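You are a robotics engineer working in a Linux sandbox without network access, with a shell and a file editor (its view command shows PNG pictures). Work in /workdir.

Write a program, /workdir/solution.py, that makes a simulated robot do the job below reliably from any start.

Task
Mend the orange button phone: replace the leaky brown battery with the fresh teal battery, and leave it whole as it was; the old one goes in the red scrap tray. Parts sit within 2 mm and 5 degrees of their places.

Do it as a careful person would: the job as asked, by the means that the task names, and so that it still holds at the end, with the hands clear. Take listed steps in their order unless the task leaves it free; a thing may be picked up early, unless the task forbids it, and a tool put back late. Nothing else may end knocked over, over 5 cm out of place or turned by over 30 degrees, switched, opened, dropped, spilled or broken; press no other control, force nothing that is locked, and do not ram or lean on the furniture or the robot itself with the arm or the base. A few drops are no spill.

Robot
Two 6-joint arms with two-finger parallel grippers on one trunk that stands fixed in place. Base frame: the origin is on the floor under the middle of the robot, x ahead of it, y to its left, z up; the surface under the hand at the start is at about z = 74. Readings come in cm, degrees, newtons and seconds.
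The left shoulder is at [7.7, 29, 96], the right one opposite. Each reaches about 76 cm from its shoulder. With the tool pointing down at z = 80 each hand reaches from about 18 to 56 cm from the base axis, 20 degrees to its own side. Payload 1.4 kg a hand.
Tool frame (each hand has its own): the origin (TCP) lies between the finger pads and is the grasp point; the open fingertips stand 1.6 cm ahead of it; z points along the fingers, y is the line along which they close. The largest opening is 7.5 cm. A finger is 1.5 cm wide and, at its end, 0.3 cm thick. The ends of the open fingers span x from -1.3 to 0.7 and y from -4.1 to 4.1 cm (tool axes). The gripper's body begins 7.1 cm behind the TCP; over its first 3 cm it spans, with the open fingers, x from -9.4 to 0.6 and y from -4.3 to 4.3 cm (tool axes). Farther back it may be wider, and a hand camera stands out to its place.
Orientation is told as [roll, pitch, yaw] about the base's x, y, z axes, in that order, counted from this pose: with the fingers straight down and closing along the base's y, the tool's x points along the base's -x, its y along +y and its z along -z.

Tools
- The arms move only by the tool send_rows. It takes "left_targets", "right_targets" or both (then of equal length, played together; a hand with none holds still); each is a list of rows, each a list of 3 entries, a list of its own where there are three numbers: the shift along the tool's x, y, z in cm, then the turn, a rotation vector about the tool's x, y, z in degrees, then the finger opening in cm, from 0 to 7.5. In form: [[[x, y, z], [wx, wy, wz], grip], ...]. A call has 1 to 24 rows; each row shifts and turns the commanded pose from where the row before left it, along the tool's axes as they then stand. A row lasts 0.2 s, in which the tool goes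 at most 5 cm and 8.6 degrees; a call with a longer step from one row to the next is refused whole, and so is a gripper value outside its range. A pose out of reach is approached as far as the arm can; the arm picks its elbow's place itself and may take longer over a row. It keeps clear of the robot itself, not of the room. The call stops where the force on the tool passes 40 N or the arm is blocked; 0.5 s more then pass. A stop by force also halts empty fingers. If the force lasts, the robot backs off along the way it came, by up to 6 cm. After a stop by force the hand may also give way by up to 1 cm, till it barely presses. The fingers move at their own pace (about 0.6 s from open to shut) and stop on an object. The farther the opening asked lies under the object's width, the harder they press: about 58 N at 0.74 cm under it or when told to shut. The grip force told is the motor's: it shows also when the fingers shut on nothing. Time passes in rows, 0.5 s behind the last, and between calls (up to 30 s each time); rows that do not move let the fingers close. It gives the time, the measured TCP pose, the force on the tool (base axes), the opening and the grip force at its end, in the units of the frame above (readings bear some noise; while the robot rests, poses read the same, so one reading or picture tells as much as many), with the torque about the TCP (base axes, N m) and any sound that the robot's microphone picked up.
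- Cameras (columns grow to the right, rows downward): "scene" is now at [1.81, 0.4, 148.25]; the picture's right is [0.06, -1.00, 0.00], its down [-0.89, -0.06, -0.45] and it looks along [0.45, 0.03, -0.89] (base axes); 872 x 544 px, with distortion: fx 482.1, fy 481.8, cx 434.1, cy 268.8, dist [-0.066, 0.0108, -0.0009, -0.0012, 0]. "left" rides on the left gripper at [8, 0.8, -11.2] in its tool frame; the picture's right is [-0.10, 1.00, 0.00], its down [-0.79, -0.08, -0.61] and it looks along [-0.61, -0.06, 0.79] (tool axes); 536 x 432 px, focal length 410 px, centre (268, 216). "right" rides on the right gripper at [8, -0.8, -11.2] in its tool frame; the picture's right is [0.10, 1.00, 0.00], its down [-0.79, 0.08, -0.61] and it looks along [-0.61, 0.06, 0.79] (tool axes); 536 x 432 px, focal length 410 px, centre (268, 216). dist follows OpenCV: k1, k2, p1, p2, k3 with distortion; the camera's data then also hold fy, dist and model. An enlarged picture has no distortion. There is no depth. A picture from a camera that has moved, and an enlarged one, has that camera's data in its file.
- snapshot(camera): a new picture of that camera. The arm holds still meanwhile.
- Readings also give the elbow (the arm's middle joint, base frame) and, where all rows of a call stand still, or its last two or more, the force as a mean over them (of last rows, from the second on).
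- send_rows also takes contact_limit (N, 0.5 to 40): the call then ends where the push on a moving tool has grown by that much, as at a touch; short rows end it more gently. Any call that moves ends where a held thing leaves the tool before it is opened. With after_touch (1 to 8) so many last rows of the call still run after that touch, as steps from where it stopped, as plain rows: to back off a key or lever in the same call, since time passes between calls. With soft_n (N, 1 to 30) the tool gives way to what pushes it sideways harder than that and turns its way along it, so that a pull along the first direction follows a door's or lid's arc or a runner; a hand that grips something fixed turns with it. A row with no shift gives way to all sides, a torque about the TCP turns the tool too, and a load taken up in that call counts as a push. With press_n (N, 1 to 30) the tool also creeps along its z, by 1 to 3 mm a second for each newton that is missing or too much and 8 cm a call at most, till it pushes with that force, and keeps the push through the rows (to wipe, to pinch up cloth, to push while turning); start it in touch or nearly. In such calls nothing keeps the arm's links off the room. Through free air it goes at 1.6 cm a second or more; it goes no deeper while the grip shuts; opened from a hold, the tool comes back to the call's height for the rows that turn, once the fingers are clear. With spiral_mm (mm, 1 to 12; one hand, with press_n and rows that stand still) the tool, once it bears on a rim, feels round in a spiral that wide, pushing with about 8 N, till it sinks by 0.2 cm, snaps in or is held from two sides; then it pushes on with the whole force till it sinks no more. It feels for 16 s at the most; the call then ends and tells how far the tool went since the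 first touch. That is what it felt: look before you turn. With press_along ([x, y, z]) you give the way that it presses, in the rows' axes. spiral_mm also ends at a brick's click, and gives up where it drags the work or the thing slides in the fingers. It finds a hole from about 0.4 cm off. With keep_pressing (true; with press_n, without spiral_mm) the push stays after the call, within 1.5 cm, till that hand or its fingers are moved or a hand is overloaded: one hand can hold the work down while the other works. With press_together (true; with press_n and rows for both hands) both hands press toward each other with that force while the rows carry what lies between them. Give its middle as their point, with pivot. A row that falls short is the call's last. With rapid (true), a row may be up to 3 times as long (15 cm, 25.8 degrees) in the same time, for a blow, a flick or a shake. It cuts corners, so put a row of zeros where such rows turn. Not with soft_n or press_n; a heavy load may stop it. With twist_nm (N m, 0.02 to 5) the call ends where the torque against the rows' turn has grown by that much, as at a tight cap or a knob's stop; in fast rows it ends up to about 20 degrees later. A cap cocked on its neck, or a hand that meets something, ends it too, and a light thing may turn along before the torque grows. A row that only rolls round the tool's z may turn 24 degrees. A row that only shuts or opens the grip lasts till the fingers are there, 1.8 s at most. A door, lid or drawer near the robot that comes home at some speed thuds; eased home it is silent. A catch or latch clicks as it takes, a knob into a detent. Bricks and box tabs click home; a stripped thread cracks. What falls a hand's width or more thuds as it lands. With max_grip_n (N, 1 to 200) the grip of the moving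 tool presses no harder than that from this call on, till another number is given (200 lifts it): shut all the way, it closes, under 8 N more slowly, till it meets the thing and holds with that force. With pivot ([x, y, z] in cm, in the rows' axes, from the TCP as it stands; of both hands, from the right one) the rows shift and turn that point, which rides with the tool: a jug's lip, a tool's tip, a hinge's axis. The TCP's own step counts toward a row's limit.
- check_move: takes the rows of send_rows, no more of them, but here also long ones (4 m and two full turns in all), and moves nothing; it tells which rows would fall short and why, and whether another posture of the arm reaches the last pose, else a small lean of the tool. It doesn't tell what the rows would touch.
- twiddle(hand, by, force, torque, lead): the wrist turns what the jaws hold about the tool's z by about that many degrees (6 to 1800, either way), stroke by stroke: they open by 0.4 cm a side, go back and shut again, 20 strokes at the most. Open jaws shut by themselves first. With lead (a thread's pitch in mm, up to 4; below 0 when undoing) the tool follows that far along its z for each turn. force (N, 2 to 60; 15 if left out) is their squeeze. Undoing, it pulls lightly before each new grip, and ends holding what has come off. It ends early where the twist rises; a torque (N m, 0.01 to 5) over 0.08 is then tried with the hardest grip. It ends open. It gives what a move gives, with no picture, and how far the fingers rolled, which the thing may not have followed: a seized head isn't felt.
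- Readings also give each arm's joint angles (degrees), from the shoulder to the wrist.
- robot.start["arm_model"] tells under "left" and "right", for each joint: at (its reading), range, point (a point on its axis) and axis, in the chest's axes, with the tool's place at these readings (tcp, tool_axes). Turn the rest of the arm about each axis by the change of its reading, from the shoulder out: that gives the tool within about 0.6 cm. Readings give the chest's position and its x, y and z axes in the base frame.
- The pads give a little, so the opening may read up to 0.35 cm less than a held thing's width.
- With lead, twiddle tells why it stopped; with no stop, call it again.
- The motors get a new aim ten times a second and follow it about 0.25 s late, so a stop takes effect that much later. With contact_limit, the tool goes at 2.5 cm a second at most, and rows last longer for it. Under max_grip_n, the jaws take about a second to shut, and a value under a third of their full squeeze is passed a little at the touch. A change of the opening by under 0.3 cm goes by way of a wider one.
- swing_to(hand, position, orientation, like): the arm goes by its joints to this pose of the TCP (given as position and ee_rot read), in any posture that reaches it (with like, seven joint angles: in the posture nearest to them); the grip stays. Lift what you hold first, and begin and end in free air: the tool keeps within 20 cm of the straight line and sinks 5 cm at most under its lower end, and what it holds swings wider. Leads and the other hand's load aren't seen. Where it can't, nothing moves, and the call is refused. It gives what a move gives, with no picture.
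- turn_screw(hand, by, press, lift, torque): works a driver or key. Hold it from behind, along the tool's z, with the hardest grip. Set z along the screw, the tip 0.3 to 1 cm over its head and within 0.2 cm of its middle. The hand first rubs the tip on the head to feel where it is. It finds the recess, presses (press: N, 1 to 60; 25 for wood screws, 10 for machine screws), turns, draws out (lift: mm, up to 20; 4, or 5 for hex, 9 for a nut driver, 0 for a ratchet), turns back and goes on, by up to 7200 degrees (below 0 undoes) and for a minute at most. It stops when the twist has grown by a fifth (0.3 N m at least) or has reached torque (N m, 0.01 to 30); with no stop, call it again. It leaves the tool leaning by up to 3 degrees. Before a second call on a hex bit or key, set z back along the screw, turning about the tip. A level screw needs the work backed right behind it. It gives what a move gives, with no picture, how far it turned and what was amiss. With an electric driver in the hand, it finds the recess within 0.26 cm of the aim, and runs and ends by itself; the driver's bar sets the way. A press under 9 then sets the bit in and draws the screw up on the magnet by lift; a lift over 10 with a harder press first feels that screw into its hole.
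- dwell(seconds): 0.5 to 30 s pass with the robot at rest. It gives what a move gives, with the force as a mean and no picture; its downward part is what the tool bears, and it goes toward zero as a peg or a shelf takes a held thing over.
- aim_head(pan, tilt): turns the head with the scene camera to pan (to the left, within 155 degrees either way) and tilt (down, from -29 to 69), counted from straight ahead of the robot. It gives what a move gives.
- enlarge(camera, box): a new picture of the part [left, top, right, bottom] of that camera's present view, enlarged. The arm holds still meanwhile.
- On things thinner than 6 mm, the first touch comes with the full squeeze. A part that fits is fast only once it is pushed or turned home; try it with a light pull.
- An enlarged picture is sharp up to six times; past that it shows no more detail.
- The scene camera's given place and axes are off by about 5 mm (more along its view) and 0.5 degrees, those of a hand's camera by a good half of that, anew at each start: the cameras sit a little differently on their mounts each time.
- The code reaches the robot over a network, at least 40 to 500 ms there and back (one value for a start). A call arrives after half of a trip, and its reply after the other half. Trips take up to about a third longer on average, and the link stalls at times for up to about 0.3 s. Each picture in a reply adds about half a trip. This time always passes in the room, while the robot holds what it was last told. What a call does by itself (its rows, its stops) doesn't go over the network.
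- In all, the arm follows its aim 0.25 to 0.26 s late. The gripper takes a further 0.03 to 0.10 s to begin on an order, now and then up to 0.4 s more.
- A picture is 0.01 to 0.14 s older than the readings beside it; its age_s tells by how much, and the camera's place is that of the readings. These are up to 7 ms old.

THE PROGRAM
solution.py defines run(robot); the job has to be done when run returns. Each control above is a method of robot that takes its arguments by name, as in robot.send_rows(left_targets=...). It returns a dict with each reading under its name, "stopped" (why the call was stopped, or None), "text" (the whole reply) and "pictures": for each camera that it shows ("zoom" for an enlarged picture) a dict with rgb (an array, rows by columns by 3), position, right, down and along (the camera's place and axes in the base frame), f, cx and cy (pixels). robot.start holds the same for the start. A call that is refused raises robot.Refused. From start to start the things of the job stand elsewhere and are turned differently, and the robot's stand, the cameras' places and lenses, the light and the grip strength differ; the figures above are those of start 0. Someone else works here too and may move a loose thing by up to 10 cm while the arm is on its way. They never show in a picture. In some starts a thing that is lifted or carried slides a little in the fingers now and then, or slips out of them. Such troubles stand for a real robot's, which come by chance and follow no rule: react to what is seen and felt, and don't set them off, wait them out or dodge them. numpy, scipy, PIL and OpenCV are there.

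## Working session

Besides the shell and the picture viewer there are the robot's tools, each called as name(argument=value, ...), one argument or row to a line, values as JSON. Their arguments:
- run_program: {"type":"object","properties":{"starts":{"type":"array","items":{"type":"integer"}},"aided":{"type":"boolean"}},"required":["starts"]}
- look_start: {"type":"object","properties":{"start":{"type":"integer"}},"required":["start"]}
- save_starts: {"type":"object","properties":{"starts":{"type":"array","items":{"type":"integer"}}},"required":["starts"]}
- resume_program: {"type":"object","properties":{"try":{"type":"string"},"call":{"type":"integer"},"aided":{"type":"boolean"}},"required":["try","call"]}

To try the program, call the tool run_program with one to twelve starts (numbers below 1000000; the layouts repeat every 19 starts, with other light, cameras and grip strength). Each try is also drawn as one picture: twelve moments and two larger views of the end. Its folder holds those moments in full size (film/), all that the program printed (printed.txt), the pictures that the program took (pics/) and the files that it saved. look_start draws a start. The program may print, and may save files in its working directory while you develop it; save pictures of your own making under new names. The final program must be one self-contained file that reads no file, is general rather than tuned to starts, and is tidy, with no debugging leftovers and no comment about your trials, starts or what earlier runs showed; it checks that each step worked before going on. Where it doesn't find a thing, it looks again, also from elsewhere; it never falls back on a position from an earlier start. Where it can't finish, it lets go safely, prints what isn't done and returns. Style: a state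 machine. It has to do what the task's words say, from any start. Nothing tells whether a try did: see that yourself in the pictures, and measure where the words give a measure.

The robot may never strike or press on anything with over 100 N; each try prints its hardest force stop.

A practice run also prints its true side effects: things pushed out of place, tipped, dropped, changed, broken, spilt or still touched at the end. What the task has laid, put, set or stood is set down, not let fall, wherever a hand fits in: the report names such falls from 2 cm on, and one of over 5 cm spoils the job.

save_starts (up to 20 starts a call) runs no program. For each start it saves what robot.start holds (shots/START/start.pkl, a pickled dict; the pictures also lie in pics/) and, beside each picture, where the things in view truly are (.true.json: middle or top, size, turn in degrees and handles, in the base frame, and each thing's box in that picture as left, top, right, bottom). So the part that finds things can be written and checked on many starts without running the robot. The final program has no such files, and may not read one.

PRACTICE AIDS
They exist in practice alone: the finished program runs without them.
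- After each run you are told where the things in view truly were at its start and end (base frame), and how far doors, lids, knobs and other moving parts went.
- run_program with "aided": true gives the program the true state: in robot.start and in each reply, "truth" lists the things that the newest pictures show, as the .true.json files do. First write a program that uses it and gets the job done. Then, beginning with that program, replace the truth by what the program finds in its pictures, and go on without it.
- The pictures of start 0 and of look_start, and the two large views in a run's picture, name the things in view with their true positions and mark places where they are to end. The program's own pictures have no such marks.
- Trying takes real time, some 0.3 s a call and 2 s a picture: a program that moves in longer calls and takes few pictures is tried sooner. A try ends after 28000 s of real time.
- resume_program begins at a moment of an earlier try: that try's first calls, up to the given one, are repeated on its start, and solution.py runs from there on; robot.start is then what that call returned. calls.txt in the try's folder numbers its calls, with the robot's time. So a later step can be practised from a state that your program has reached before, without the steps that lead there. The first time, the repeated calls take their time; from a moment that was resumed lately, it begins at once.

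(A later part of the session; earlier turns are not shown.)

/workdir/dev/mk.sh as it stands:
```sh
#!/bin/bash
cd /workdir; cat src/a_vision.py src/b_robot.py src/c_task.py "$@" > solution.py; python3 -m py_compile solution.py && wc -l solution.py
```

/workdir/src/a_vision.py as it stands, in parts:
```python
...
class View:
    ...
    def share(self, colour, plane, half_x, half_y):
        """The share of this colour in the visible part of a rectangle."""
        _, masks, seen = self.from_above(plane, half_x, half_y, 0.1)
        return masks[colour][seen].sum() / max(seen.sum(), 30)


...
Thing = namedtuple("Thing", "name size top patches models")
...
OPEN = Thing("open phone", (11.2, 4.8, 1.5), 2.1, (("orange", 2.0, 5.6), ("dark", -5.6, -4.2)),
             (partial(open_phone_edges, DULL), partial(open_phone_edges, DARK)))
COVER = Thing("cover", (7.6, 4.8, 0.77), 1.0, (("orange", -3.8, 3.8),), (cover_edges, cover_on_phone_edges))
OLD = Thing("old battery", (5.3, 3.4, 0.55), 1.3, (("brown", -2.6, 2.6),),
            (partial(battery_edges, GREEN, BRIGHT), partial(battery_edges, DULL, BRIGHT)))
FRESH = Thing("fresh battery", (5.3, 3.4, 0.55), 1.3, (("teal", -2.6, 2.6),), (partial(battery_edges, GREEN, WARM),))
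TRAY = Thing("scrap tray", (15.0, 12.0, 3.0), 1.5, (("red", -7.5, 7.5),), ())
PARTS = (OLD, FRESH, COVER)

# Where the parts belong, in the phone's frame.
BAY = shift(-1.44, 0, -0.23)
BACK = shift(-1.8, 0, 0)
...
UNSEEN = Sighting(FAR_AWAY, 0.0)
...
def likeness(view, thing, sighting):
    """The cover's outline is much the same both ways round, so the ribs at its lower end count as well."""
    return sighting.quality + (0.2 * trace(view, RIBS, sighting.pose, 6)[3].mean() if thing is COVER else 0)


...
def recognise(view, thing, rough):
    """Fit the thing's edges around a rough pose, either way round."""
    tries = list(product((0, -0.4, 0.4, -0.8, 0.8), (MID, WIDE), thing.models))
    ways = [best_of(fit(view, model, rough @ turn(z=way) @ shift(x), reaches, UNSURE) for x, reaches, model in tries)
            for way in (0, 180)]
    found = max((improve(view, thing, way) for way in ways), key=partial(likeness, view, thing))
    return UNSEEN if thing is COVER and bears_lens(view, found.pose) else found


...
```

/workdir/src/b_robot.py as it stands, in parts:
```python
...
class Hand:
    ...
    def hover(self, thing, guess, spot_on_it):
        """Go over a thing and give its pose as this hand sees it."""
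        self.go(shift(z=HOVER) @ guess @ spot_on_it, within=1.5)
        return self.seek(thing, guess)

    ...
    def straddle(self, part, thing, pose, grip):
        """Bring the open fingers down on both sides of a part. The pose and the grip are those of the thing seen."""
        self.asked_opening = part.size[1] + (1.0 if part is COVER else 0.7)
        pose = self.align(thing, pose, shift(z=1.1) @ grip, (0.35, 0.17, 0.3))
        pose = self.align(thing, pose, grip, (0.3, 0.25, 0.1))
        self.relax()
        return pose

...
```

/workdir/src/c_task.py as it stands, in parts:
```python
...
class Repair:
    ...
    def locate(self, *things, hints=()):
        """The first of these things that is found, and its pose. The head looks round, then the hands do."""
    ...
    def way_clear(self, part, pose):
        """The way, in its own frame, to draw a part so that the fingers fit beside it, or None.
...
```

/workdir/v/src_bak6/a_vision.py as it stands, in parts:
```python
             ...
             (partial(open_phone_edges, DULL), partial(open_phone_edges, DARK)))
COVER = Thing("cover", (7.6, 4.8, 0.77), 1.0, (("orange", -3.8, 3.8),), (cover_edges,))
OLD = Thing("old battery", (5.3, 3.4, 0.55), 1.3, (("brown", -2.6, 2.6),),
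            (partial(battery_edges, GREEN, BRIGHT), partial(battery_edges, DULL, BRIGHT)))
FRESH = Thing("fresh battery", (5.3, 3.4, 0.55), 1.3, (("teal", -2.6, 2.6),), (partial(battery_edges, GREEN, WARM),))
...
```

```bash
cd /workdir; cat src/c_task.py
```

```text
# ---------------------------------------------------------------- planning

# How deep the fingertips go beside each part, and how hard they squeeze it.
GRIP_DEPTH = {COVER: 0.45, OLD: 0.3, FRESH: 0.3}
SQUEEZE = {COVER: 25, OLD: 20, FRESH: 20}
# How high a carried part's underside passes above the phone's top, without and with the tray on its way.
OVER_PHONE, OVER_TRAY = 1.2, 2.0


def within(pose, thing, thing_pose, margin):
    """Whether the pose lies over the thing's footprint, grown by this margin."""
    return np.all(abs((inv(thing_pose) @ pose)[:2, 3]) < np.array(thing.size[:2]) / 2 + margin)


def fingertip_on_head(side, yaw, slant, azimuth):
    """The pose, in the phone's frame, of shut fingers that lean in from one side to hold the head down."""
    leaning = turn(z=azimuth * side) @ turn(y=slant) @ turn(z=(yaw - azimuth) * side)
    return shift(3.0, 0.6 * side) @ leaning @ DOWN @ shift(z=-1.6)


def plan_opening(hands, phone, tray):
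    """The hand that lifts the cover, its grip, and the other hand's pose on the head, with most room around them."""
    plans = []
    for lifter in hands:
        holder = lifter.other
        grips = [(pitch, shift(0.7) @ astride(0.65, pitch)) for pitch in (16, 22, 28, 35)]
        grips = [(pitch, grip, lifter.arm.posture(phone @ BACK @ grip, 5)) for pitch, grip in grips
                 if lifter.arm.ease(phone @ BACK @ grip)]
        for yaw, slant, azimuth in product((-45, -30, -15, 0, 15, 30), (42, 48, 55), (30, 45, 65, 85, 100, 115)):
            touch = fingertip_on_head(holder.side, yaw, slant, azimuth)
            if not (grips and 55 < azimuth - yaw < 125 and holder.arm.ease(phone @ touch)):
                continue
            holding, holder_ease = holder.arm.posture(phone @ touch, 0)
            body = holding[holding[:, 3] > 1.2]
            floor = [TABLE + (4 if within(shift(*ball[:3]), TRAY, tray, ball[3] + 1) else 2) for ball in body]
            headroom = (body[:, 2] - body[:, 3] - floor).min()
            room = 2 * min(headroom, 1) + 0.6 * min(holder.arm.before_leaflet(holding), 5)
            for pitch, grip, (lifting, lifter_ease) in grips:
                between = min(gap(lifting[lifting[:, 3] > 0.95], holding), 3)
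                merit = room + between + 1.5 * (holder_ease + lifter_ease) - 0.03 * (slant + abs(pitch - 28))
                if between > 0.3:
                    plans.append((merit, lifter, grip, touch))
    if not plans:
        raise Trouble("the two hands cannot both reach the phone")
    return max(plans, key=itemgetter(0))[1:]


Grasp = namedtuple("Grasp", "ease pitch hand grip")


def grasps_of(hands, part, tilt=0.0, off_centre=0.0):
    """All the ways in which a hand might grip a part. Leaning forward is a last resort, close to the robot's stand."""
    depth = GRIP_DEPTH[part] * (1 - tilt / 90)
    return [Grasp(1 if pitch >= 0 else 0.25, pitch, hand, shift(off_centre) @ turn(z=way) @ astride(depth, pitch))
            for way, pitch, hand in product((0, 180), (0, 12, 25, -12), hands)]


def easiest_goal(hand, grip, goals):
    """The ease and the goal that suits this grip best; earlier goals are preferred."""
    return max(((hand.arm.ease(goal @ grip) * 0.97 ** i, goal) for i, goal in enumerate(goals)), key=itemgetter(0))


def reaching(grasps, poses, leeway=1):
    """Those of the grasps that reach one of these poses, the easiest and most upright first."""
    rated = (grasp._replace(ease=min(grasp.ease, leeway * easiest_goal(grasp.hand, grasp.grip, poses)[0]))
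             for grasp in grasps)
    return sorted((each for each in rated if each.ease), key=lambda each: -each.ease * (1 - each.pitch / 250))


def way_off_walls(part, pose, phone, tray):
    """The way, in its own frame, to draw a part beside which the phone or the tray's wall leaves a finger no room."""
    for thing, where, length, margin in ((OPEN, phone, 0.6, 0.2), (TRAY, tray, 2.5, 1.2)):
        beside = [shift(x, side * (part.size[1] / 2 + 0.5)) for x in (-length, 0, length) for side in (1, -1)]
        taken = [point[:3, 3] for point in beside if within(pose @ point, thing, where, margin)
                 and not (thing is TRAY and within(pose @ point, thing, where, -1.8))]
        if taken:
            way = -np.sum(taken, 0) - (0.01, 0, 0)
            return 4 * way / norm(way)
    return None


# ---------------------------------------------------------------- the job

State = Enum("State", "PREPARE SURVEY LIFT_COVER FIND_PART DRAW_CLEAR TAKE_PART PUT_ASIDE SCRAP_OLD SEAT_FRESH "
                      "SEAT_COVER FASTEN_COVER INSPECT RECOVER GIVE_UP DONE")
DELIVERY = {OLD: State.SCRAP_OLD, FRESH: State.SEAT_FRESH, COVER: State.SEAT_COVER}
HOME = {FRESH: BAY, COVER: BACK}
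MOST_TROUBLES, MOST_IN_ONE_STAGE = 30, 8


class Repair:
    """The job as a state machine. Each state has a method of its name, which gives the next state."""

    def __init__(self, robot):
        self.link = Link(robot)
        self.hands = right, left = Hand(self.link, "right"), Hand(self.link, "left")
        right.pair_with(left)
        left.pair_with(right)
        self.head = Head(self.link, self.hands)
        self.hand = right  # the one at work
        self.overview = self.phone = self.tray = None
        self.to_do = [OLD, FRESH, COVER]  # the parts that have yet to get to their places
        self.closed, self.cover_aside = True, False
        self.part, self.place, self.way = COVER, None, None  # the part in work, its pose, and the way to draw it clear
        self.blocked = self.drawn = 0  # how often that part could not be gripped, and was drawn clear
        self.troubles, self.failed = Counter(), None

    def step(self, state):
        try:
            return getattr(self, state.name.lower())()
        except Trouble as trouble:
            print(f"  trouble: {trouble}")
            self.failed, stage = state, (state, len(self.to_do))
            self.troubles[stage] += 1
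            self.blocked += isinstance(trouble, Blocked)
            hopeless = sum(self.troubles.values()) >= MOST_TROUBLES or self.troubles[stage] >= MOST_IN_ONE_STAGE
            return State.GIVE_UP if hopeless else State.RECOVER

    # Helpers

    def locate(self, *things, hints=()):
        """The first of these things that is found, and its pose. The head looks round, then the hands do."""
        for hand in self.hands:
            hand.park()
        for pan, tilt in ((0, 62), (25, 58), (-25, 58)):
            self.head.aim(pan, tilt)
            view = self.head.look()
            self.overview = self.overview if pan else view
            for thing in things:
                pose = self.head.find(thing, view, hints)
                if pose is not None:
                    return thing, pose
        for hand, y in product(self.hands, (28, 8)):
            hand.other.park()
            hand.go(shift(38, y * hand.side, TABLE + 14) @ DOWN, within=2)
            view = hand.look()
            for thing in things:
                seen = best_of(search(view, thing, (36, y * hand.side, TABLE + thing.top), 20))
                if seen.quality > GOOD:
                    hand.park()
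                    return thing, seen.pose
        raise Trouble(f"the {things[0].name} is nowhere to be seen")

    def find_phone(self):
        """Whether the phone is closed, and its pose. A fallen part may hide it, or only make it look closed."""
        try:
            look, pose = self.locate(CLOSED, OPEN)
        except Trouble:
            if self.link.catch == "pop" and within(self.locate(self.part)[1], OPEN, self.phone, 3):
                return False, self.phone
            raise
        if look is OPEN:
            self.link.catch = "pop"
        return self.link.catch != "pop", pose

    def goals_for(self, part):
        if part is OLD:
            return [shift(*self.tray[:2, 3], TABLE + 1) @ shift(-nearer) @ turn(z=yaw + way)
                    for nearer, yaw, way in product((0, 2), (0, -25, 25, -50, 50), (0, 180))]
        return [self.phone @ HOME[part]]

    def delivering(self, part, grasps):
        """Those of the grasps that reach the part's goal. The tray calls for less precision than the phone."""
        return reaching(grasps, self.goals_for(part), leeway=2 if part is OLD else 1)

    def resting_place(self, hand, part, grip, shunned=()):
        """A free place that this grip reaches, and from which some hand can take the part on to its goal."""
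        points = [point for point in free_places(self.overview, self.phone, hand.arm.leaflet)
                  if all(apart(shift(*point), other) > 7 for other in shunned)]
        spread = points[::len(points) // 150 + 1]
        onward = self.delivering(part, grasps_of(self.hands, part))
        aligned, any_way = heading(self.phone) + np.array([0, 30, -30]), (0, 45, -45, 90, -90)
        for least, some, yaws in ((0.7, points[:100], aligned), (0.3, spread, aligned), (0, spread, any_way)):
            grasps = [grasp for grasp in onward if grasp.ease > least]
            for point, yaw in product(some if grasps else (), yaws):
                pose = shift(*point) @ shift(z=part.size[2]) @ turn(z=yaw)
                if hand.arm.ease(pose @ grip) > least and any(each.ease > least for each in reaching(grasps, [pose])):
                    return pose
        return None

    def choose_grasp(self, part, pose):
        """A grasp and the state that follows: straight to the goal, or else by way of a free place."""
        grasps = reaching(grasps_of(self.hands, part, lean(pose), (0, -1.2, 1.2)[self.blocked % 3]), [pose])
        hides_phone = part is not OLD and within(pose, OPEN, self.phone, 2)
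        if part is self.to_do[0] and not hides_phone and (direct := self.delivering(part, grasps)):
            return direct[0], DELIVERY[part]
        for grasp in grasps:
            if self.resting_place(grasp.hand, part, grasp.grip) is not None:
                return grasp, State.PUT_ASIDE
        raise Trouble(f"no hand can take the {part.name} to its place")

    def way_clear(self, part, pose):
        """The way, in its own frame, to draw a part so that the fingers fit beside it, or None.

        A part on the phone or one that leans is better gripped as it is, since drawing could flip it.
        """
        if within(pose, OPEN, self.phone, 0) or lean(pose) > 5 and self.blocked < 3 or self.drawn > 3:
            return None
        way = way_off_walls(part, pose, self.phone, self.tray)
        if way is None and self.blocked:
            strips = (pose @ shift(y=side * (part.size[1] / 2 + 1)) for side in (1, -1))
            bare_left, bare_right = (self.overview.share("table", strip, 2, 0.5) for strip in strips)
            way = (0, np.copysign(4, bare_left - bare_right), 0) if abs(bare_left - bare_right) > 0.4 else None
        if self.blocked > 2 or way is not None and self.drawn % 3 == 2:
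            return -np.copysign(6, (inv(pose) @ self.phone)[0, 3]), 0, 0
        return way

    def carry(self, goal):
        start = self.hand.pose @ self.hand.hold
        way = [shift(*point) for point in np.linspace(start[:3, 3], goal[:3, 3], 20)]
        room = OVER_TRAY if any(within(point, TRAY, self.tray, 6) for point in way) else OVER_PHONE
        self.hand.carry(goal, self.phone[2, 3] + room)

    def carry_to_phone(self, spot_on_it):
        """Bring the held part over the phone, also where that has been moved meanwhile."""
        for _ in range(3):
            self.carry(self.phone @ spot_on_it)
            before, self.phone = self.phone, self.hand.track(OPEN, self.phone)
            if apart(before, self.phone) < 1.5:
                return
            if not self.hand.arm.ease(self.phone @ spot_on_it @ inv(self.hand.hold)):
                break
        raise Trouble("the phone has moved out of the hand's reach")

    def cover_error(self):
        """How far the held cover is from its place."""
        self.phone = self.hand.track(OPEN, self.phone)
        return offset(inv(self.phone) @ self.hand.pose @ self.hand.hold, BACK)

    def pull_cover(self):
        """Pull in small steps, each of which undoes the soft arm's drift, and stop before the phone comes along."""
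        hand, start, risen = self.hand, self.hand.pose, 0
        for _ in range(6):
            if self.link.catch == "pop" or risen > 1:
                break
            hand.move(shift(z=risen + 0.9) @ start, 0.3)
            risen = hand.pose[2, 3] - start[2, 3]
        if self.link.catch != "pop" and self.cover_error()[2] < 0.6:
            raise Trouble("the cover does not come off")

    def check_battery(self):
        """Make sure, from close above, that the fresh battery lies flat in its bay."""
        view = self.hand.look()
        self.phone = self.hand.track(OPEN, self.phone, view)
        fresh = follow(view, FRESH, self.phone @ BAY, TRACKED)
        error = offset(inv(self.phone) @ fresh.pose, BAY) if fresh.quality > FAIR else np.full(6, np.inf)
        if np.any(abs(error - (0, 0, -0.15, 0, 0, 0)) > (0.25, 0.25, 0.3, 1.8, 1.8, 4)):
            self.to_do = [FRESH, COVER]
            raise Trouble("the fresh battery does not lie in its bay")

    # States

    def prepare(self):
        for hand in self.hands:
            hand.calibrate()
            hand.park()
        return State.SURVEY

    def survey(self):
        """With both hands out of the way, see how things stand."""
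        _, self.tray = self.locate(TRAY)
        leaflet = find_leaflet(self.overview)
        for hand in self.hands:
            hand.arm.leaflet = leaflet
        if OLD in self.to_do and self.cover_aside and holds_old_battery(self.overview, self.tray):
            self.to_do.remove(OLD)
        self.closed, self.phone = self.find_phone()
        if self.closed and FRESH in self.to_do:
            return State.LIFT_COVER
        if self.closed and COVER in self.to_do:
            self.to_do.remove(COVER)
        return State.FIND_PART if self.to_do else State.INSPECT

    def lift_cover(self):
        """One fingertip holds the phone's head down while the other hand pulls the cover off its catch."""
        lifter, grip, touch = plan_opening(self.hands, self.phone, self.tray)
        self.hand, holder, self.part, self.cover_aside = lifter, lifter.other, COVER, False
        holder.asked_opening, lifter.asked_opening = 5.0, 7.3
        standby = shift(2, 4 * holder.side) @ touch
        held = still(CLOSED, self.phone, holder.hover(CLOSED, self.phone, standby))
        holder.jaws(0, 3, max_grip_n=20)
        self.phone = still(CLOSED, self.phone, lifter.hover(CLOSED, self.phone, BACK @ grip))
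        self.phone = lifter.straddle(COVER, CLOSED, self.phone, BACK @ grip)
        lifter.clasp(COVER, self.phone @ BACK, 45)
        held = holder.track(CLOSED, held)
        holder.way_out = shift(z=HOVER) @ held @ standby
        holder.go(held @ shift(0.5, 0, 1.5) @ touch, 1.0)
        held = holder.align(CLOSED, held, shift(z=0.5) @ touch, (0.3, 0.4, 0.4))
        force = min(14 + 3 * self.troubles[State.LIFT_COVER, len(self.to_do)], 23)
        holder.press(force, held[:3, :3] @ (-0.05, 0.2 * holder.side, -1), 20, keep_pressing=True)
        self.pull_cover()
        for x, y in ((-0.2, 0), (-0.5, 3.5)):
            lifter.go(self.phone @ shift(x, y * lifter.side, 2.3) @ BACK @ inv(lifter.hold), 0.7)
        holder.park()
        self.link.catch = "pop"
        return State.PUT_ASIDE

    def find_part(self):
        """Find the next part; first, though, a cover that lies astray. See whether the fingers fit beside it."""
        part = self.to_do[0] if self.closed or self.cover_aside else COVER
        hints = [self.phone @ BAY] if part is OLD and not self.closed else []
        if part is COVER and self.overview.share("orange", self.phone @ BACK, 3, 2) > 0.5:
            hints = [self.phone @ BACK]
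        self.part, self.place = self.locate(part, hints=hints)
        self.way = self.way_clear(self.part, self.place)
        return State.TAKE_PART if self.way is None else State.DRAW_CLEAR

    def draw_clear(self):
        part, pose = self.part, self.place
        self.blocked, self.drawn = 0, self.drawn + 1
        grasps = reaching(reaching(grasps_of(self.hands, part, lean(pose)), [pose]), [pose @ shift(*self.way)])
        if not grasps:
            return State.TAKE_PART
        _, _, self.hand, grip = grasps[0]
        self.hand.asked_opening = 5.0
        self.hand.draw(part, still(part, pose, self.hand.hover(part, pose, grip)), grip, self.way)
        return State.SURVEY

    def take_part(self):
        part, pose = self.part, self.place
        for _ in range(3):
            (_, _, hand, grip), following = self.choose_grasp(part, pose)
            self.hand = hand
            hand.other.park()
            hand.asked_opening = part.size[1] + 2.5
            if following in (State.SEAT_FRESH, State.SEAT_COVER):
                self.phone = still(OPEN, self.phone, hand.hover(OPEN, self.phone, HOME[part] @ grip))
                if part is COVER:
                    self.check_battery()
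            guess, pose = pose, hand.hover(part, pose, grip)
            if not has_moved(guess, pose):
                self.cover_aside = self.cover_aside and part is not COVER
                hand.clasp(part, hand.straddle(part, part, pose, grip), SQUEEZE[part])
                self.blocked = self.drawn = 0
                return following
        raise Trouble(f"the {part.name} does not stay in one place")

    def put_aside(self):
        hand, part, shunned = self.hand, self.hand.part, []
        while len(shunned) < 4 and (goal := self.resting_place(hand, part, inv(hand.hold), shunned)) is not None:
            self.carry(goal)
            if hand.look().share("table", goal @ shift(z=-part.size[2]), 4.2, 3.2) > 0.85:
                hand.set_down()
                self.cover_aside = self.cover_aside or part is COVER
                return State.SURVEY
            shunned.append(goal)
        raise Trouble(f"there is no free place for the {part.name}")

    def scrap_old(self):
        hand = self.hand
        for _ in range(4):
            ease, goal = easiest_goal(hand, inv(hand.hold), self.goals_for(OLD))
            if not ease:
                break
            self.carry(goal)
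            view, rim = hand.look(), shift(z=TRAY.size[2] - 1) @ goal
            if view.share("red", rim, 4.2, 3.7) > 0.95:
                laid = hand.set_down()
                if not within(hand.track(OLD, laid), OLD, laid, 0):
                    raise Trouble("the old battery has not stayed in the tray")
                self.to_do.remove(OLD)
                return State.SURVEY
            seen = next(spot(view, TRAY, rim[:3, 3], 16, 16, least=0.1), None)
            if seen is None:
                break
            self.tray = seen.pose
        raise Trouble("the tray is no longer where the hand can get at it")

    def seat_fresh(self):
        """The battery goes down till it lies in the bay or the fingertips stand on the bay's walls."""
        self.carry_to_phone(BAY)
        landed = np.clip(self.hand.grip_depth - 0.17, 0.15, 0.33)
        self.phone = self.hand.seat(self.phone, BAY, rim=0.6, play=(0.14, 0.12), landed=landed)
        self.hand.release()
        self.hand.rise(3)
        self.check_battery()
        self.to_do.remove(FRESH)
        return State.SURVEY

    def seat_cover(self):
        """The cover comes down a little short of the phone's head, so that it cannot catch on it."""
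        self.carry_to_phone(shift(-1) @ BACK)
        self.phone = self.hand.seat(self.phone, shift(-0.25) @ BACK, rim=0.8, play=(0.22, 0.16), landed=0.3)
        return State.FASTEN_COVER

    def fasten_cover(self):
        """Slide the cover home. Unless its catch is heard, press it and try it with a light pull."""
        hand, start = self.hand, self.phone
        for force in (0, 0, 0, 8, 0, 0, 16):
            if self.link.catch == "snap":
                break
            error = self.cover_error()
            if apart(self.phone, start) > 1.2 or norm(error[:2]) > 1.2 or abs(error[5]) > 6:
                raise Trouble("the cover does not slide home")
            hand.nudge(self.phone @ shift(z=-0.1) @ BACK @ inv(hand.hold))
            if force:
                hand.press(force, -self.phone[:3, 2])
                hand.lift_off()
                if abs(self.cover_error()[2]) < 0.2:
                    self.link.catch = "snap"
                    hand.lower()
        if self.link.catch != "snap":
            raise Trouble("the cover's catch does not take")
        hand.release()
        hand.rise(3)
        return State.SURVEY

    def inspect(self):
        if not holds_old_battery(self.overview, self.tray) and not within(self.locate(OLD)[1], TRAY, self.tray, -1):
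            self.to_do.append(OLD)
            raise Trouble("the old battery is not in the tray")
        print("The phone has its fresh battery and is closed; the old battery is in the scrap tray.")
        return State.DONE

    def recover(self):
        """Free the hands. A part that is surely loose goes to a free place; any other is set down where it is."""
        hand = self.hand
        if hand.part and self.failed is State.LIFT_COVER and self.link.catch != "pop":
            hand.lower()
        hand.other.park()
        if hand.part and self.failed in (*DELIVERY.values(), State.FASTEN_COVER) and self.link.catch != "snap":
            return State.PUT_ASIDE
        if hand.part:
            hand.set_down()
        elif hand.pose[2, 3] < TABLE + 7:
            hand.jaws(min(max(hand.opening, hand.asked_opening) + 0.5, 7.5), 3)
        return State.SURVEY if all(each.mount is not None for each in self.hands) else State.PREPARE

    def give_up(self):
        for hand in (self.hand.other, self.hand):
            with suppress(Trouble):
                if hand.part:
                    hand.set_down()
                hand.park()
        print("Not done:", ", ".join(f"the {part.name} is not in its place" for part in self.to_do) or "the last check")
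        return State.DONE


def run(robot):
    repair, state = Repair(robot), State.PREPARE
    while state is not State.DONE:
        print(state.name)
        state = repair.step(state)
```

```bash
cd /workdir; cat dev/dbg.py dev/sab2.py dev/t79.py
```

```text
# ======== development logging ========
import sys as _sys, pickle as _pickle, time as _time
np.set_printoptions(precision=2, suppress=True, linewidth=200)
_F = open('log.txt', 'w'); _print0 = print
def print(*a, **k):
    _print0(*a, **k, file=_F); _F.flush()
    if not str(a[0]).startswith('   ') and not str(a[0]).isupper(): _print0(*a, **k)
_LOG = []; _N = [0]; _TRUTH = {}
def _who(d=2):
    f = _sys._getframe(d); names = []
    while f and len(names) < 3:
        if not f.f_code.co_name.startswith(('<', '_')): names.append(f.f_code.co_name)
        f = f.f_back
    return '<'.join(names)
def _tr(r):
    for t in r.get('truth', []) or []:
        if 'centre' in t and any(k in t['name'] for k in ('phone', 'battery', 'tray', 'pad')) and 'leaflet' not in t['name']:
            v = (t['centre'], t['yaw'] + 90, t['tilt'], t['foot_top_z'])
            if _TRUTH.get(t['name']) != v: print('        TRUE', t['name'], *v)
            _TRUTH[t['name']] = v
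_act0 = Link.act
def _act(self, control, **a):
    r = _act0(self, control, **a)
    h = 'left' if 'left_targets' in a else 'right' if 'right_targets' in a else None
    if h:
        extra = [l for l in r['text'].split('\n') if not l.startswith(('left_', 'right_', 'chest', 'head', 'clock', 'left joints', 'right joints')) and l.strip()]
        rows = np.array([[*x[0], *x[1]] for x in a[h + '_targets']])
        print('      %s t%.0f %s n%d by' % (h[0].upper(), r['clock'], _who(3), len(rows)), rows.sum(0), '->', r[h + '_position'], r[h + '_ee_rot'], 'F', r[h + '_ft_force'], 'w', r[h + '_width'], (r['stopped'] or '')[:60], [e[:100] for e in extra if 'stopped in row' not in e] or '')
    _tr(r); return r
Link.act = _act
def _picture(self, camera, box=None):
    r = self.robot.snapshot(camera=camera) if box is None else self.robot.enlarge(camera=camera, box=[float(e) for e in box])
    _N[0] += 1; _tr(r); p = r['pictures'][camera if box is None else 'zoom']; _LAST[:] = [p]
    return p
_LAST = []
Link.picture = _picture
_vinit = View.__init__
def _vi(self, picture, pose=None):
    _vinit(self, picture, pose); self.n = _N[0]; self.meta = {k: v for k, v in picture.items() if k != 'rgb'}
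View.__init__ = _vi
def _note(kind, view, thing, guess, s, doubt=None):
    _LOG.append(dict(kind=kind, n=view.n, meta=view.meta, cam=view.pose, hidden=np.packbits(view.hidden), thing=thing.name, guess=guess, pose=s.pose, q=s.quality, doubt=doubt, truth=dict(_TRUTH)))
    print('    #%d %s %s q%.2f' % (view.n, kind, thing.name, s.quality), to_six(s.pose) if s.pose is not None else None, _who(3))
_follow0, _rec0, _off0, _spot0 = follow, recognise, offset, spot
_holds0 = holds_old_battery
def holds_old_battery(view, tray):
    s = _holds0(view, tray); print('    #%d holds_old' % view.n, s); return s
def follow(view, thing, last, doubt):
    s = _follow0(view, thing, last, doubt); _note('follow', view, thing, last, s, doubt); return s
def recognise(view, thing, rough):
    s = _rec0(view, thing, rough); _note('recognise', view, thing, rough, s); return s
def spot(view, thing, *a, **k):
    s = list(islice(_spot0(view, thing, *a, **k), 30)); print('    #%d spot %s' % (view.n, thing.name), [(round(x.quality, 2), to_six(x.pose)[[0, 1, 5]]) for x in s[:4]]); return iter(s)
def offset(a, b):
    e = _off0(a, b)
    if _sys._getframe(1).f_code.co_name not in ('solve', 'move', 'nudge', 'go'): print('   ERR', e, _who())
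    return e
_share0 = View.share
def _share(self, colour, *a):
    s = _share0(self, colour, *a); print('    #%d share %s %.2f' % (self.n, colour, s)); return s
View.share = _share
_hc0 = has_colour
def has_colour(view, thing, pose):
    s = _hc0(view, thing, pose)
    if not s: print('    #%d no colour %s' % (view.n, thing.name))
    return s
_fl0 = find_leaflet
def find_leaflet(view):
    s = _fl0(view); print('    #%d leaflet' % view.n, to_six(s)); return s
_run0 = run
def run(robot):
    _tr(robot.start)
    try: _run0(robot)
    finally: _pickle.dump(_LOG, open('log.pkl', 'wb')); print('pictures', _N[0])

# ======== practice: cover let fall on the phone ========
_carry0 = Hand.carry; _FELL = Counter(); _J = []; _RNG = []
_init0 = Repair.__init__
def _init(self, robot):
    _init0(self, robot); _J[:] = [self]; _RNG[:] = [np.random.default_rng(int(abs(sum(robot.start['left_position']) * 1e2 + robot.start['pictures']['scene']['f'] * 1e3)))]
Repair.__init__ = _init
def _carry(self, goal, height):
    rng = _RNG[0]; key = (self.part.name, _sys._getframe(2).f_code.co_name); J = _J[0]
    _FELL[key] += 1
    if self.part is not COVER or _FELL[key] > 1: return _carry0(self, goal, height)
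    s = rng.choice([0.05, 0.25, 1])
    _carry0(self, J.phone @ BACK, height); J.phone = self.track(OPEN, J.phone)
    goal = J.phone @ shift(-0.12 - s * rng.uniform(0, 1.2), s * rng.uniform(-1, 1), 0.9 + s) @ turn(z=s * rng.uniform(-5, 5)) @ BACK
    for _ in range(2): self.nudge(goal @ inv(self.hold))
    print('  FALL', self.part.name, s); self.link.robot.send_rows(**{self.name + '_targets': [[[0, 0, 0], [0, 0, 0], self.part.size[1] + 0.6]] * 3})
    self.rise(2); self.asked_opening = 2.1; self.send(np.zeros((2, 6)))
Hand.carry = _carry
exec(open('/workdir/dev/rp.py').read())
M1=COVER._replace(models=(cover_edges,)); M2=COVER._replace(models=(cover_on_phone_edges,))
for run in sorted(glob.glob('/workdir/runs/05[34]_*')):
    L=log(run); seen=set()
    for i,e in enumerate(L):
        T=e['truth']; c=T.get('orange battery cover'); p=T.get('orange button phone')
        if e['thing']!='cover' or e['kind']!='follow' or e['doubt']!=UNSURE or e['q']<.6: continue
        rel=inv(shift(*p[0])@turn(z=p[1]))@shift(*c[0]); off=rel[:3,3]-[-1.8,0,.4]
        if norm(off[:2])>1.6 or (tuple(c[0])) in seen: continue
        seen.add(tuple(c[0])); v=view_of(run,e)
        q=[improve(v,t,follow(v,t,e['pose']@g,UNSURE)).quality for t,g in ((M1,np.eye(4)),(M2,np.eye(4)),(CLOSED,inv(BACK)))]
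        hc=[x['q'] for x in L[:i] if x['thing']=='closed phone' and x['kind']=='recognise'][-1]
        print(run[-12:],e['n'],off.round(1),'tilt',c[2],'| hand m1 %.2f open-ended %.2f closed %.2f'%tuple(q),'| head closed %.2f'%hc)
```

```bash
cd /workdir; python3 - <<'EOF'
import sys
sys.path.insert(0,'dev'); from ed import Ed
with Ed('src/a_vision.py') as e:
    e.rep('''COVER = Thing("cover", (7.6, 4.8, 0.77), 1.0, (("orange", -3.8, 3.8),), (cover_edges, cover_on_phone_edges))
''','''COVER = Thing("cover", (7.6, 4.8, 0.77), 1.0, (("orange", -3.8, 3.8),), (cover_edges,))
COVER_ON_PHONE = COVER._replace(top=OPEN.top, models=(cover_edges, cover_on_phone_edges))
''')
    e.rep('''PARTS = (OLD, FRESH, COVER)
''','''COVERS = (COVER, COVER_ON_PHONE)
PARTS = (OLD, FRESH, *COVERS)
''')
    e.rep('''.mean() if thing is COVER else 0)''','''.mean() if thing in COVERS else 0)''')
    e.rep('''return UNSEEN if thing is COVER and bears_lens''','''return UNSEEN if thing in COVERS and bears_lens''')
with Ed('src/c_task.py') as e:
    e.rep('''        self.part, self.place, self.way = COVER, None, None  # the part in work, its pose, and the way to draw it clear
''','''        self.part = self.look = COVER  # the part in work, and what it looks like where it lies
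        self.place = self.way = None  # its pose, and the way to draw it clear
''')
    e.rep('''        hints = [self.phone @ BAY] if part is OLD and not self.closed else []
        if part is COVER and self.overview.share("orange", self.phone @ BACK, 3, 2) > 0.5:
            hints = [self.phone @ BACK]
        self.part, self.place = self.locate(part, hints=hints)
        self.way = self.way_clear(self.part, self.place)
''','''        look, hints = part, [self.phone @ BAY] if part is OLD and not self.closed else []
        if part is COVER and self.overview.share("orange", self.phone @ BACK, 3, 2) > 0.5:
            look, hints = COVER_ON_PHONE, [self.phone @ BACK]
        self.look, self.place = self.locate(look, hints=hints)
        self.part, self.way = part, self.way_clear(part, self.place)
''')
    e.rep('''            guess, pose = pose, hand.hover(part, pose, grip)
''','''            guess, pose = pose, hand.hover(self.look, pose, grip)
''')
    e.rep('''hand.straddle(part, part, pose, grip)''','''hand.straddle(part, self.look, pose, grip)''')
EOF
grep -n "PARTS\|is COVER\|COVERS" src/*.py; dev/mk.sh dev/dbg.py dev/sab2.py; ls runs | grep "^05[34]"
```

```text
src/a_vision.py:293:COVERS = (COVER, COVER_ON_PHONE)
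src/a_vision.py:294:PARTS = (OLD, FRESH, *COVERS)
src/a_vision.py:395:    for changes, reaches, gain in rounds if thing in PARTS else rounds[:1]:
src/a_vision.py:463:    return sighting.quality + (0.2 * trace(view, RIBS, sighting.pose, 6)[3].mean() if thing in COVERS else 0)
src/a_vision.py:477:    return UNSEEN if thing in COVERS and bears_lens(view, found.pose) else found
src/b_robot.py:342:        self.asked_opening = part.size[1] + (1.0 if part is COVER else 0.7)
src/b_robot.py:454:                axes = pose if thing in PARTS and lean(pose) > 10 else turn(z=heading(pose))
src/c_task.py:305:        if part is COVER and self.overview.share("orange", self.phone @ BACK, 3, 2) > 0.5:
src/c_task.py:331:                if part is COVER:
src/c_task.py:347:                self.cover_aside = self.cover_aside or part is COVER
1499 solution.py
053_start186
053_start187
053_start188
053_start189
053_start190
053_start191
053_start192
053_start193
053_start194
053_start195
053_start196
053_start197
054_start186
054_start194
054_start198
054_start199
054_start200
054_start201
054_start202
054_start203
054_start204
054_start206
054_start207
054_start208
```

run_program(
  starts=[203,186,194,198,199,200,201,202,204,206,207,208],
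  aided=true,
)

```text
start 203: the program ran to its end; ended at 531 s after 340 calls; force stops 0; side effects: none; picture: runs/055_start203/film.png
truly, at the start (base frame, cm): orange button phone middle [43.5, 9.7, 75.3], turned -76.0 degrees; fresh teal battery middle [45.6, -1.4, 75.6], turned -87.0 degrees; orange battery cover middle [41.7, 9.2, 75.7], turned -76.0 degrees; scrap top [23.7, 26.4, 74.4], turned -87.0 degrees; red scrap tray middle [23.7, 26.4, 75.5], turned -87.0 degrees; blue repair pad middle [42.3, 4.6, 74.6], turned -87.0 degrees; battery leaflet middle [67.4, -11.3, 87.3], turned -90.0 degrees
truly, at the end (base frame, cm): orange button phone middle [42.9, 10.0, 75.3], turned -75.0 degrees; orange battery cover middle [41.1, 9.6, 75.7], turned -75.0 degrees; leaky brown battery middle [26.7, 25.9, 74.7], turned -88.0 degrees; scrap top [23.7, 26.4, 74.4], turned -87.0 degrees; red scrap tray middle [23.7, 26.4, 75.5], turned -87.0 degrees; blue repair pad middle [42.3, 4.6, 74.6], turned -87.0 degrees
  trouble: the cover left the fingers
  trouble: the cover left the fingers
The phone has its fresh battery and is closed; the old battery is in the scrap tray.
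pictures 134

start 186: the program ran to its end; ended at 967 s after 452 calls; force stops 0; side effects: none; picture: runs/055_start186/film.png
truly, at the start (base frame, cm): orange button phone middle [40.7, -4.9, 75.3], turned -104.0 degrees; fresh teal battery middle [39.6, -15.9, 75.6], turned -103.0 degrees; orange battery cover middle [39.0, -4.5, 75.7], turned -104.0 degrees; scrap top [28.8, 18.3, 74.4], turned -67.0 degrees; red scrap tray middle [28.8, 18.3, 75.5], turned -67.0 degrees; blue repair pad middle [38.1, -9.1, 74.6], turned -103.0 degrees; battery leaflet middle [65.6, -21.7, 87.3], turned -88.0 degrees
truly, at the end (base frame, cm): orange button phone middle [41.1, -5.3, 75.3], turned -107.0 degrees; fresh teal battery middle [39.6, -15.8, 75.6], turned -103.0 degrees; orange battery cover middle [38.9, -4.6, 75.7], turned -107.0 degrees; scrap top [28.8, 18.3, 74.4], turned -67.0 degrees; red scrap tray middle [28.8, 18.3, 75.5], turned -67.0 degrees; blue repair pad middle [38.1, -9.1, 74.6], turned -103.0 degrees; battery leaflet middle [65.6, -21.7, 87.3], turned -88.0 degrees
  trouble: the old battery is nowhere to be seen
  trouble: the old battery is nowhere to be seen
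  trouble: the old battery is nowhere to be seen
  trouble: the old battery is nowhere to be seen
  trouble: the old battery is nowhere to be seen
  trouble: the old battery is nowhere to be seen
  trouble: the old battery is nowhere to be seen
  trouble: the old battery is nowhere to be seen
Not done: the old battery is not in its place, the fresh battery is not in its place, the cover is not in its place
pictures 313

start 194: the program ran to its end; ended at 750 s after 421 calls; force stops 0; side effects: none; picture: runs/055_start194/film.png
truly, at the start (base frame, cm): orange button phone middle [38.1, -7.1, 75.3], turned -136.0 degrees; fresh teal battery middle [38.9, -19.4, 75.6], turned -118.0 degrees; orange battery cover middle [36.8, -5.9, 75.7], turned -136.0 degrees; blue repair pad middle [39.1, -12.5, 74.6], turned -118.0 degrees; red scrap tray middle [45.0, 19.9, 75.5], turned -127.0 degrees; battery leaflet middle [69.5, -14.0, 87.3], turned -92.0 degrees
truly, at the end (base frame, cm): orange button phone middle [40.0, -4.6, 75.3], turned -139.0 degrees; fresh teal battery middle [37.7, 8.6, 74.3], turned -144.0 degrees; orange battery cover middle [47.3, 3.3, 74.4], turned -140.0 degrees; leaky brown battery middle [46.7, 22.2, 74.7], turned -86.0 degrees; scrap top [45.1, 20.8, 74.4], turned -125.0 degrees; red scrap tray middle [45.1, 20.8, 75.5], turned -125.0 degrees; blue repair pad middle [39.1, -12.5, 74.6], turned -118.0 degrees
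  trouble: the left hand does not see the open phone
  trouble: the left hand does not see the open phone
  trouble: the fresh battery does not lie in its bay
  trouble: the left hand does not see the fresh battery
  trouble: the left hand does not see the fresh battery
  trouble: the left hand does not see the fresh battery
  trouble: the left hand does not see the fresh battery
  trouble: the left hand does not see the fresh battery
  trouble: the left hand does not see the fresh battery
  trouble: the left hand does not see the fresh battery
Not done: the fresh battery is not in its place, the cover is not in its place
pictures 180

start 198: the program ran to its end; ended at 453 s after 348 calls; force stops 0; side effects: none; picture: runs/055_start198/film.png
truly, at the start (base frame, cm): orange button phone middle [31.0, -16.6, 75.3], turned -128.0 degrees; fresh teal battery middle [29.7, -29.6, 75.6], turned -125.0 degrees; orange battery cover middle [29.6, -15.5, 75.7], turned -128.0 degrees; scrap top [26.4, 6.1, 74.4], turned -55.0 degrees; red scrap tray middle [26.4, 6.1, 75.5], turned -55.0 degrees; blue repair pad middle [30.8, -22.8, 74.6], turned -125.0 degrees; battery leaflet middle [65.6, -15.9, 87.3], turned -85.0 degrees
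truly, at the end (base frame, cm): orange button phone middle [31.3, -15.5, 75.3], turned -129.0 degrees; orange battery cover middle [29.9, -14.4, 75.7], turned -129.0 degrees; leaky brown battery middle [25.9, 5.1, 74.7], turned -92.0 degrees; scrap top [26.4, 6.1, 74.4], turned -55.0 degrees; blue repair pad middle [30.8, -22.8, 74.6], turned -125.0 degrees; red scrap tray middle [26.4, 6.1, 75.5], turned -55.0 degrees
  trouble: the left hand does not see the open phone
  trouble: the cover left the fingers
The phone has its fresh battery and is closed; the old battery is in the scrap tray.
pictures 141

start 199: the program ran to its end; ended at 384 s after 321 calls; force stops 0; side effects: none; picture: runs/055_start199/film.png
truly, at the start (base frame, cm): orange button phone middle [38.0, -1.7, 75.3], turned -85.0 degrees; fresh teal battery middle [45.1, -8.6, 75.6], turned -75.0 degrees; orange battery cover middle [36.2, -1.9, 75.7], turned -85.0 degrees; scrap top [25.4, 19.5, 74.4], turned -71.0 degrees; red scrap tray middle [25.4, 19.5, 75.5], turned -71.0 degrees; blue repair pad middle [40.6, -3.4, 74.6], turned -75.0 degrees
truly, at the end (base frame, cm): orange button phone middle [38.0, -1.8, 75.3], turned -85.0 degrees; orange battery cover middle [36.2, -1.9, 75.7], turned -85.0 degrees; leaky brown battery middle [25.5, 19.2, 74.7], turned -87.0 degrees; scrap top [25.3, 19.7, 74.4], turned -71.0 degrees; red scrap tray middle [25.3, 19.7, 75.5], turned -71.0 degrees; blue repair pad middle [40.6, -3.4, 74.6], turned -75.0 degrees
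  trouble: the cover left the fingers
  trouble: the cover left the fingers
The phone has its fresh battery and is closed; the old battery is in the scrap tray.
pictures 129

start 200: the program ran to its end; ended at 491 s after 353 calls; force stops 0; side effects: none; picture: runs/055_start200/film.png
truly, at the start (base frame, cm): orange button phone middle [39.6, -19.3, 75.3], turned -81.0 degrees; fresh teal battery middle [49.0, -25.5, 75.6], turned -75.0 degrees; orange battery cover middle [37.8, -19.6, 75.7], turned -81.0 degrees; scrap top [38.9, 5.0, 74.4], turned -103.0 degrees; red scrap tray middle [38.9, 5.0, 75.5], turned -103.0 degrees; blue repair pad middle [44.5, -20.3, 74.6], turned -75.0 degrees
truly, at the end (base frame, cm): orange button phone middle [39.0, -20.7, 75.3], turned -75.0 degrees; fresh teal battery middle [37.5, -21.1, 75.6], turned -75.0 degrees; orange battery cover middle [37.3, -21.1, 75.7], turned -75.0 degrees; leaky brown battery middle [39.0, 5.8, 74.7], turned -138.0 degrees; scrap top [38.9, 5.0, 74.4], turned -103.0 degrees; blue repair pad middle [44.5, -20.3, 74.6], turned -75.0 degrees; red scrap tray middle [38.9, 5.0, 75.5], turned -103.0 degrees
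  trouble: the cover left the fingers
  trouble: the fresh battery left the fingers
  trouble: the right hand does not see the fresh battery
  trouble: the cover left the fingers
The phone has its fresh battery and is closed; the old battery is in the scrap tray.
pictures 141

start 201: the program ran to its end; ended at 480 s after 311 calls; force stops 0; side effects: none; picture: runs/055_start201/film.png
truly, at the start (base frame, cm): orange button phone middle [42.0, -8.7, 75.3], turned -114.0 degrees; fresh teal battery middle [41.6, -16.2, 75.6], turned -105.0 degrees; orange battery cover middle [40.4, -8.0, 75.7], turned -114.0 degrees; scrap top [40.6, 16.3, 74.4], turned -84.0 degrees; blue repair pad middle [40.3, -9.5, 74.6], turned -105.0 degrees; red scrap tray middle [40.6, 16.3, 75.5], turned -84.0 degrees; battery leaflet middle [66.7, -10.3, 87.3], turned -92.0 degrees
truly, at the end (base frame, cm): orange button phone middle [42.3, -7.2, 75.3], turned -113.0 degrees; orange battery cover middle [40.6, -6.5, 75.7], turned -113.0 degrees; leaky brown battery middle [41.1, 16.4, 74.7], turned -87.0 degrees; scrap top [40.6, 16.3, 74.4], turned -84.0 degrees; red scrap tray middle [40.6, 16.3, 75.5], turned -84.0 degrees; blue repair pad middle [40.3, -9.4, 74.6], turned -105.0 degrees
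  trouble: the cover left the fingers
  trouble: the cover left the fingers
The phone has its fresh battery and is closed; the old battery is in the scrap tray.
pictures 127

start 202: the program ran to its end; ended at 495 s after 316 calls; force stops 0; side effects: none; picture: runs/055_start202/film.png
truly, at the start (base frame, cm): orange button phone middle [32.2, -8.9, 75.3], turned -65.0 degrees; fresh teal battery middle [36.8, -15.3, 75.6], turned -53.0 degrees; orange battery cover middle [30.5, -9.6, 75.7], turned -65.0 degrees; scrap top [32.8, 11.9, 74.4], turned -97.0 degrees; blue repair pad middle [30.6, -12.2, 74.6], turned -53.0 degrees; red scrap tray middle [32.8, 11.9, 75.5], turned -97.0 degrees; battery leaflet middle [58.5, -16.9, 87.3], turned -93.0 degrees
truly, at the end (base frame, cm): orange button phone middle [31.5, -7.7, 75.3], turned -66.0 degrees; fresh teal battery middle [30.1, -8.3, 75.6], turned -66.0 degrees; orange battery cover middle [29.8, -8.4, 75.7], turned -66.0 degrees; leaky brown battery middle [34.0, 10.7, 74.7], turned -139.0 degrees; scrap top [32.8, 11.9, 74.4], turned -97.0 degrees; blue repair pad middle [30.6, -12.2, 74.6], turned -53.0 degrees; red scrap tray middle [32.8, 11.9, 75.5], turned -97.0 degrees; battery leaflet middle [58.5, -16.9, 87.3], turned -93.0 degrees
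  trouble: the right hand does not see the open phone
  trouble: the cover left the fingers
The phone has its fresh battery and is closed; the old battery is in the scrap tray.
pictures 131

start 204: the program ran to its end; ended at 510 s after 360 calls; force stops 0; side effects: none; picture: runs/055_start204/film.png
truly, at the start (base frame, cm): orange button phone middle [34.5, -15.7, 75.3], turned -84.0 degrees; fresh teal battery middle [39.6, -26.2, 75.6], turned -98.0 degrees; orange battery cover middle [32.8, -15.9, 75.7], turned -84.0 degrees; scrap top [35.6, 10.1, 74.4], turned -84.0 degrees; red scrap tray middle [35.6, 10.1, 75.5], turned -84.0 degrees; blue repair pad middle [37.5, -19.6, 74.6], turned -98.0 degrees; battery leaflet middle [62.9, -25.4, 87.3], turned -88.0 degrees
truly, at the end (base frame, cm): orange button phone middle [33.8, -14.9, 75.3], turned -85.0 degrees; fresh teal battery middle [32.3, -15.0, 75.6], turned -85.0 degrees; orange battery cover middle [48.4, -2.7, 74.4], turned 5.0 degrees; leaky brown battery middle [35.6, 10.3, 74.7], turned -136.0 degrees; scrap top [35.6, 10.1, 74.4], turned -84.0 degrees; blue repair pad middle [37.5, -19.7, 74.6], turned -98.0 degrees; red scrap tray middle [35.6, 10.1, 75.5], turned -84.0 degrees; battery leaflet middle [62.9, -25.4, 87.3], turned -88.0 degrees
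  trouble: the cover left the fingers
  trouble: the cover left the fingers
  trouble: no hand can take the cover to its place
  trouble: no hand can take the cover to its place
  trouble: no hand can take the cover to its place
  trouble: no hand can take the cover to its place
  trouble: no hand can take the cover to its place
  trouble: no hand can take the cover to its place
  trouble: no hand can take the cover to its place
  trouble: no hand can take the cover to its place
Not done: the cover is not in its place
pictures 162

start 206: the program ran to its end; ended at 521 s after 376 calls; force stops 0; side effects: none; picture: runs/055_start206/film.png
truly, at the start (base frame, cm): orange button phone middle [38.1, -6.4, 75.3], turned -121.0 degrees; fresh teal battery middle [42.1, -16.7, 75.6], turned -107.0 degrees; orange battery cover middle [36.6, -5.5, 75.7], turned -121.0 degrees; scrap top [45.4, 14.2, 74.4], turned -58.0 degrees; blue repair pad middle [41.0, -9.9, 74.6], turned -107.0 degrees; red scrap tray middle [45.4, 14.2, 75.5], turned -58.0 degrees; battery leaflet middle [73.2, -12.9, 87.3], turned -97.0 degrees
truly, at the end (base frame, cm): orange button phone middle [36.7, -7.9, 75.3], turned -122.0 degrees; orange battery cover middle [35.1, -6.9, 75.7], turned -121.0 degrees; leaky brown battery middle [45.6, 14.0, 74.7], turned -91.0 degrees; scrap top [45.4, 14.2, 74.4], turned -58.0 degrees; blue repair pad middle [40.9, -10.5, 74.6], turned -105.0 degrees; red scrap tray middle [45.4, 14.2, 75.5], turned -58.0 degrees
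  trouble: the left hand does not see the open phone
  trouble: the cover left the fingers
  trouble: the fingers closed to 0.1 cm, not on the cover
  trouble: the right arm did not get to its goal
  trouble: the right arm did not get to its goal
The phone has its fresh battery and is closed; the old battery is in the scrap tray.
pictures 151

start 207: the program ran to its end; ended at 643 s after 356 calls; force stops 0; side effects: none; picture: runs/055_start207/film.png
truly, at the start (base frame, cm): orange button phone middle [37.3, -4.2, 75.3], turned -113.0 degrees; fresh teal battery middle [39.4, -13.2, 75.6], turned -122.0 degrees; orange battery cover middle [35.6, -3.5, 75.7], turned -113.0 degrees; scrap top [35.1, 17.3, 74.4], turned -87.0 degrees; blue repair pad middle [40.2, -6.3, 74.6], turned -122.0 degrees; red scrap tray middle [35.1, 17.3, 75.5], turned -87.0 degrees; battery leaflet middle [68.5, -5.6, 87.3], turned -85.0 degrees
truly, at the end (base frame, cm): orange button phone middle [36.7, -5.2, 75.3], turned -113.0 degrees; orange battery cover middle [35.0, -4.5, 75.7], turned -114.0 degrees; leaky brown battery middle [36.3, 17.6, 74.7], turned -89.0 degrees; scrap top [35.1, 17.3, 74.4], turned -87.0 degrees; red scrap tray middle [35.1, 17.3, 75.5], turned -87.0 degrees; blue repair pad middle [40.2, -6.3, 74.6], turned -122.0 degrees
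  trouble: the left hand does not see the open phone
  trouble: the cover left the fingers
  trouble: the cover is not seen properly in the fingers
The phone has its fresh battery and is closed; the old battery is in the scrap tray.
pictures 147

start 208: the program ran to its end; ended at 532 s after 318 calls; force stops 0; side effects: none; picture: runs/055_start208/film.png
truly, at the start (base frame, cm): orange button phone middle [41.6, -17.7, 75.3], turned -97.0 degrees; fresh teal battery middle [41.4, -25.3, 75.6], turned -107.0 degrees; orange battery cover middle [39.8, -17.5, 75.7], turned -97.0 degrees; scrap top [35.8, 15.9, 74.4], turned -72.0 degrees; red scrap tray middle [35.8, 15.9, 75.5], turned -72.0 degrees; blue repair pad middle [40.4, -18.5, 74.6], turned -107.0 degrees; battery leaflet middle [68.1, -9.5, 87.3], turned -94.0 degrees
truly, at the end (base frame, cm): orange button phone middle [40.8, -19.1, 75.3], turned -98.0 degrees; fresh teal battery middle [39.3, -18.9, 75.6], turned -98.0 degrees; orange battery cover middle [39.0, -18.8, 75.7], turned -98.0 degrees; leaky brown battery middle [36.6, 17.6, 74.7], turned -41.0 degrees; scrap top [35.8, 15.9, 74.4], turned -72.0 degrees; red scrap tray middle [35.8, 15.9, 75.5], turned -72.0 degrees; blue repair pad middle [40.4, -18.5, 74.6], turned -107.0 degrees
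  trouble: the cover is not seen properly in the fingers
  trouble: the cover left the fingers
The phone has its fresh battery and is closed; the old battery is in the scrap tray.
pictures 127
```

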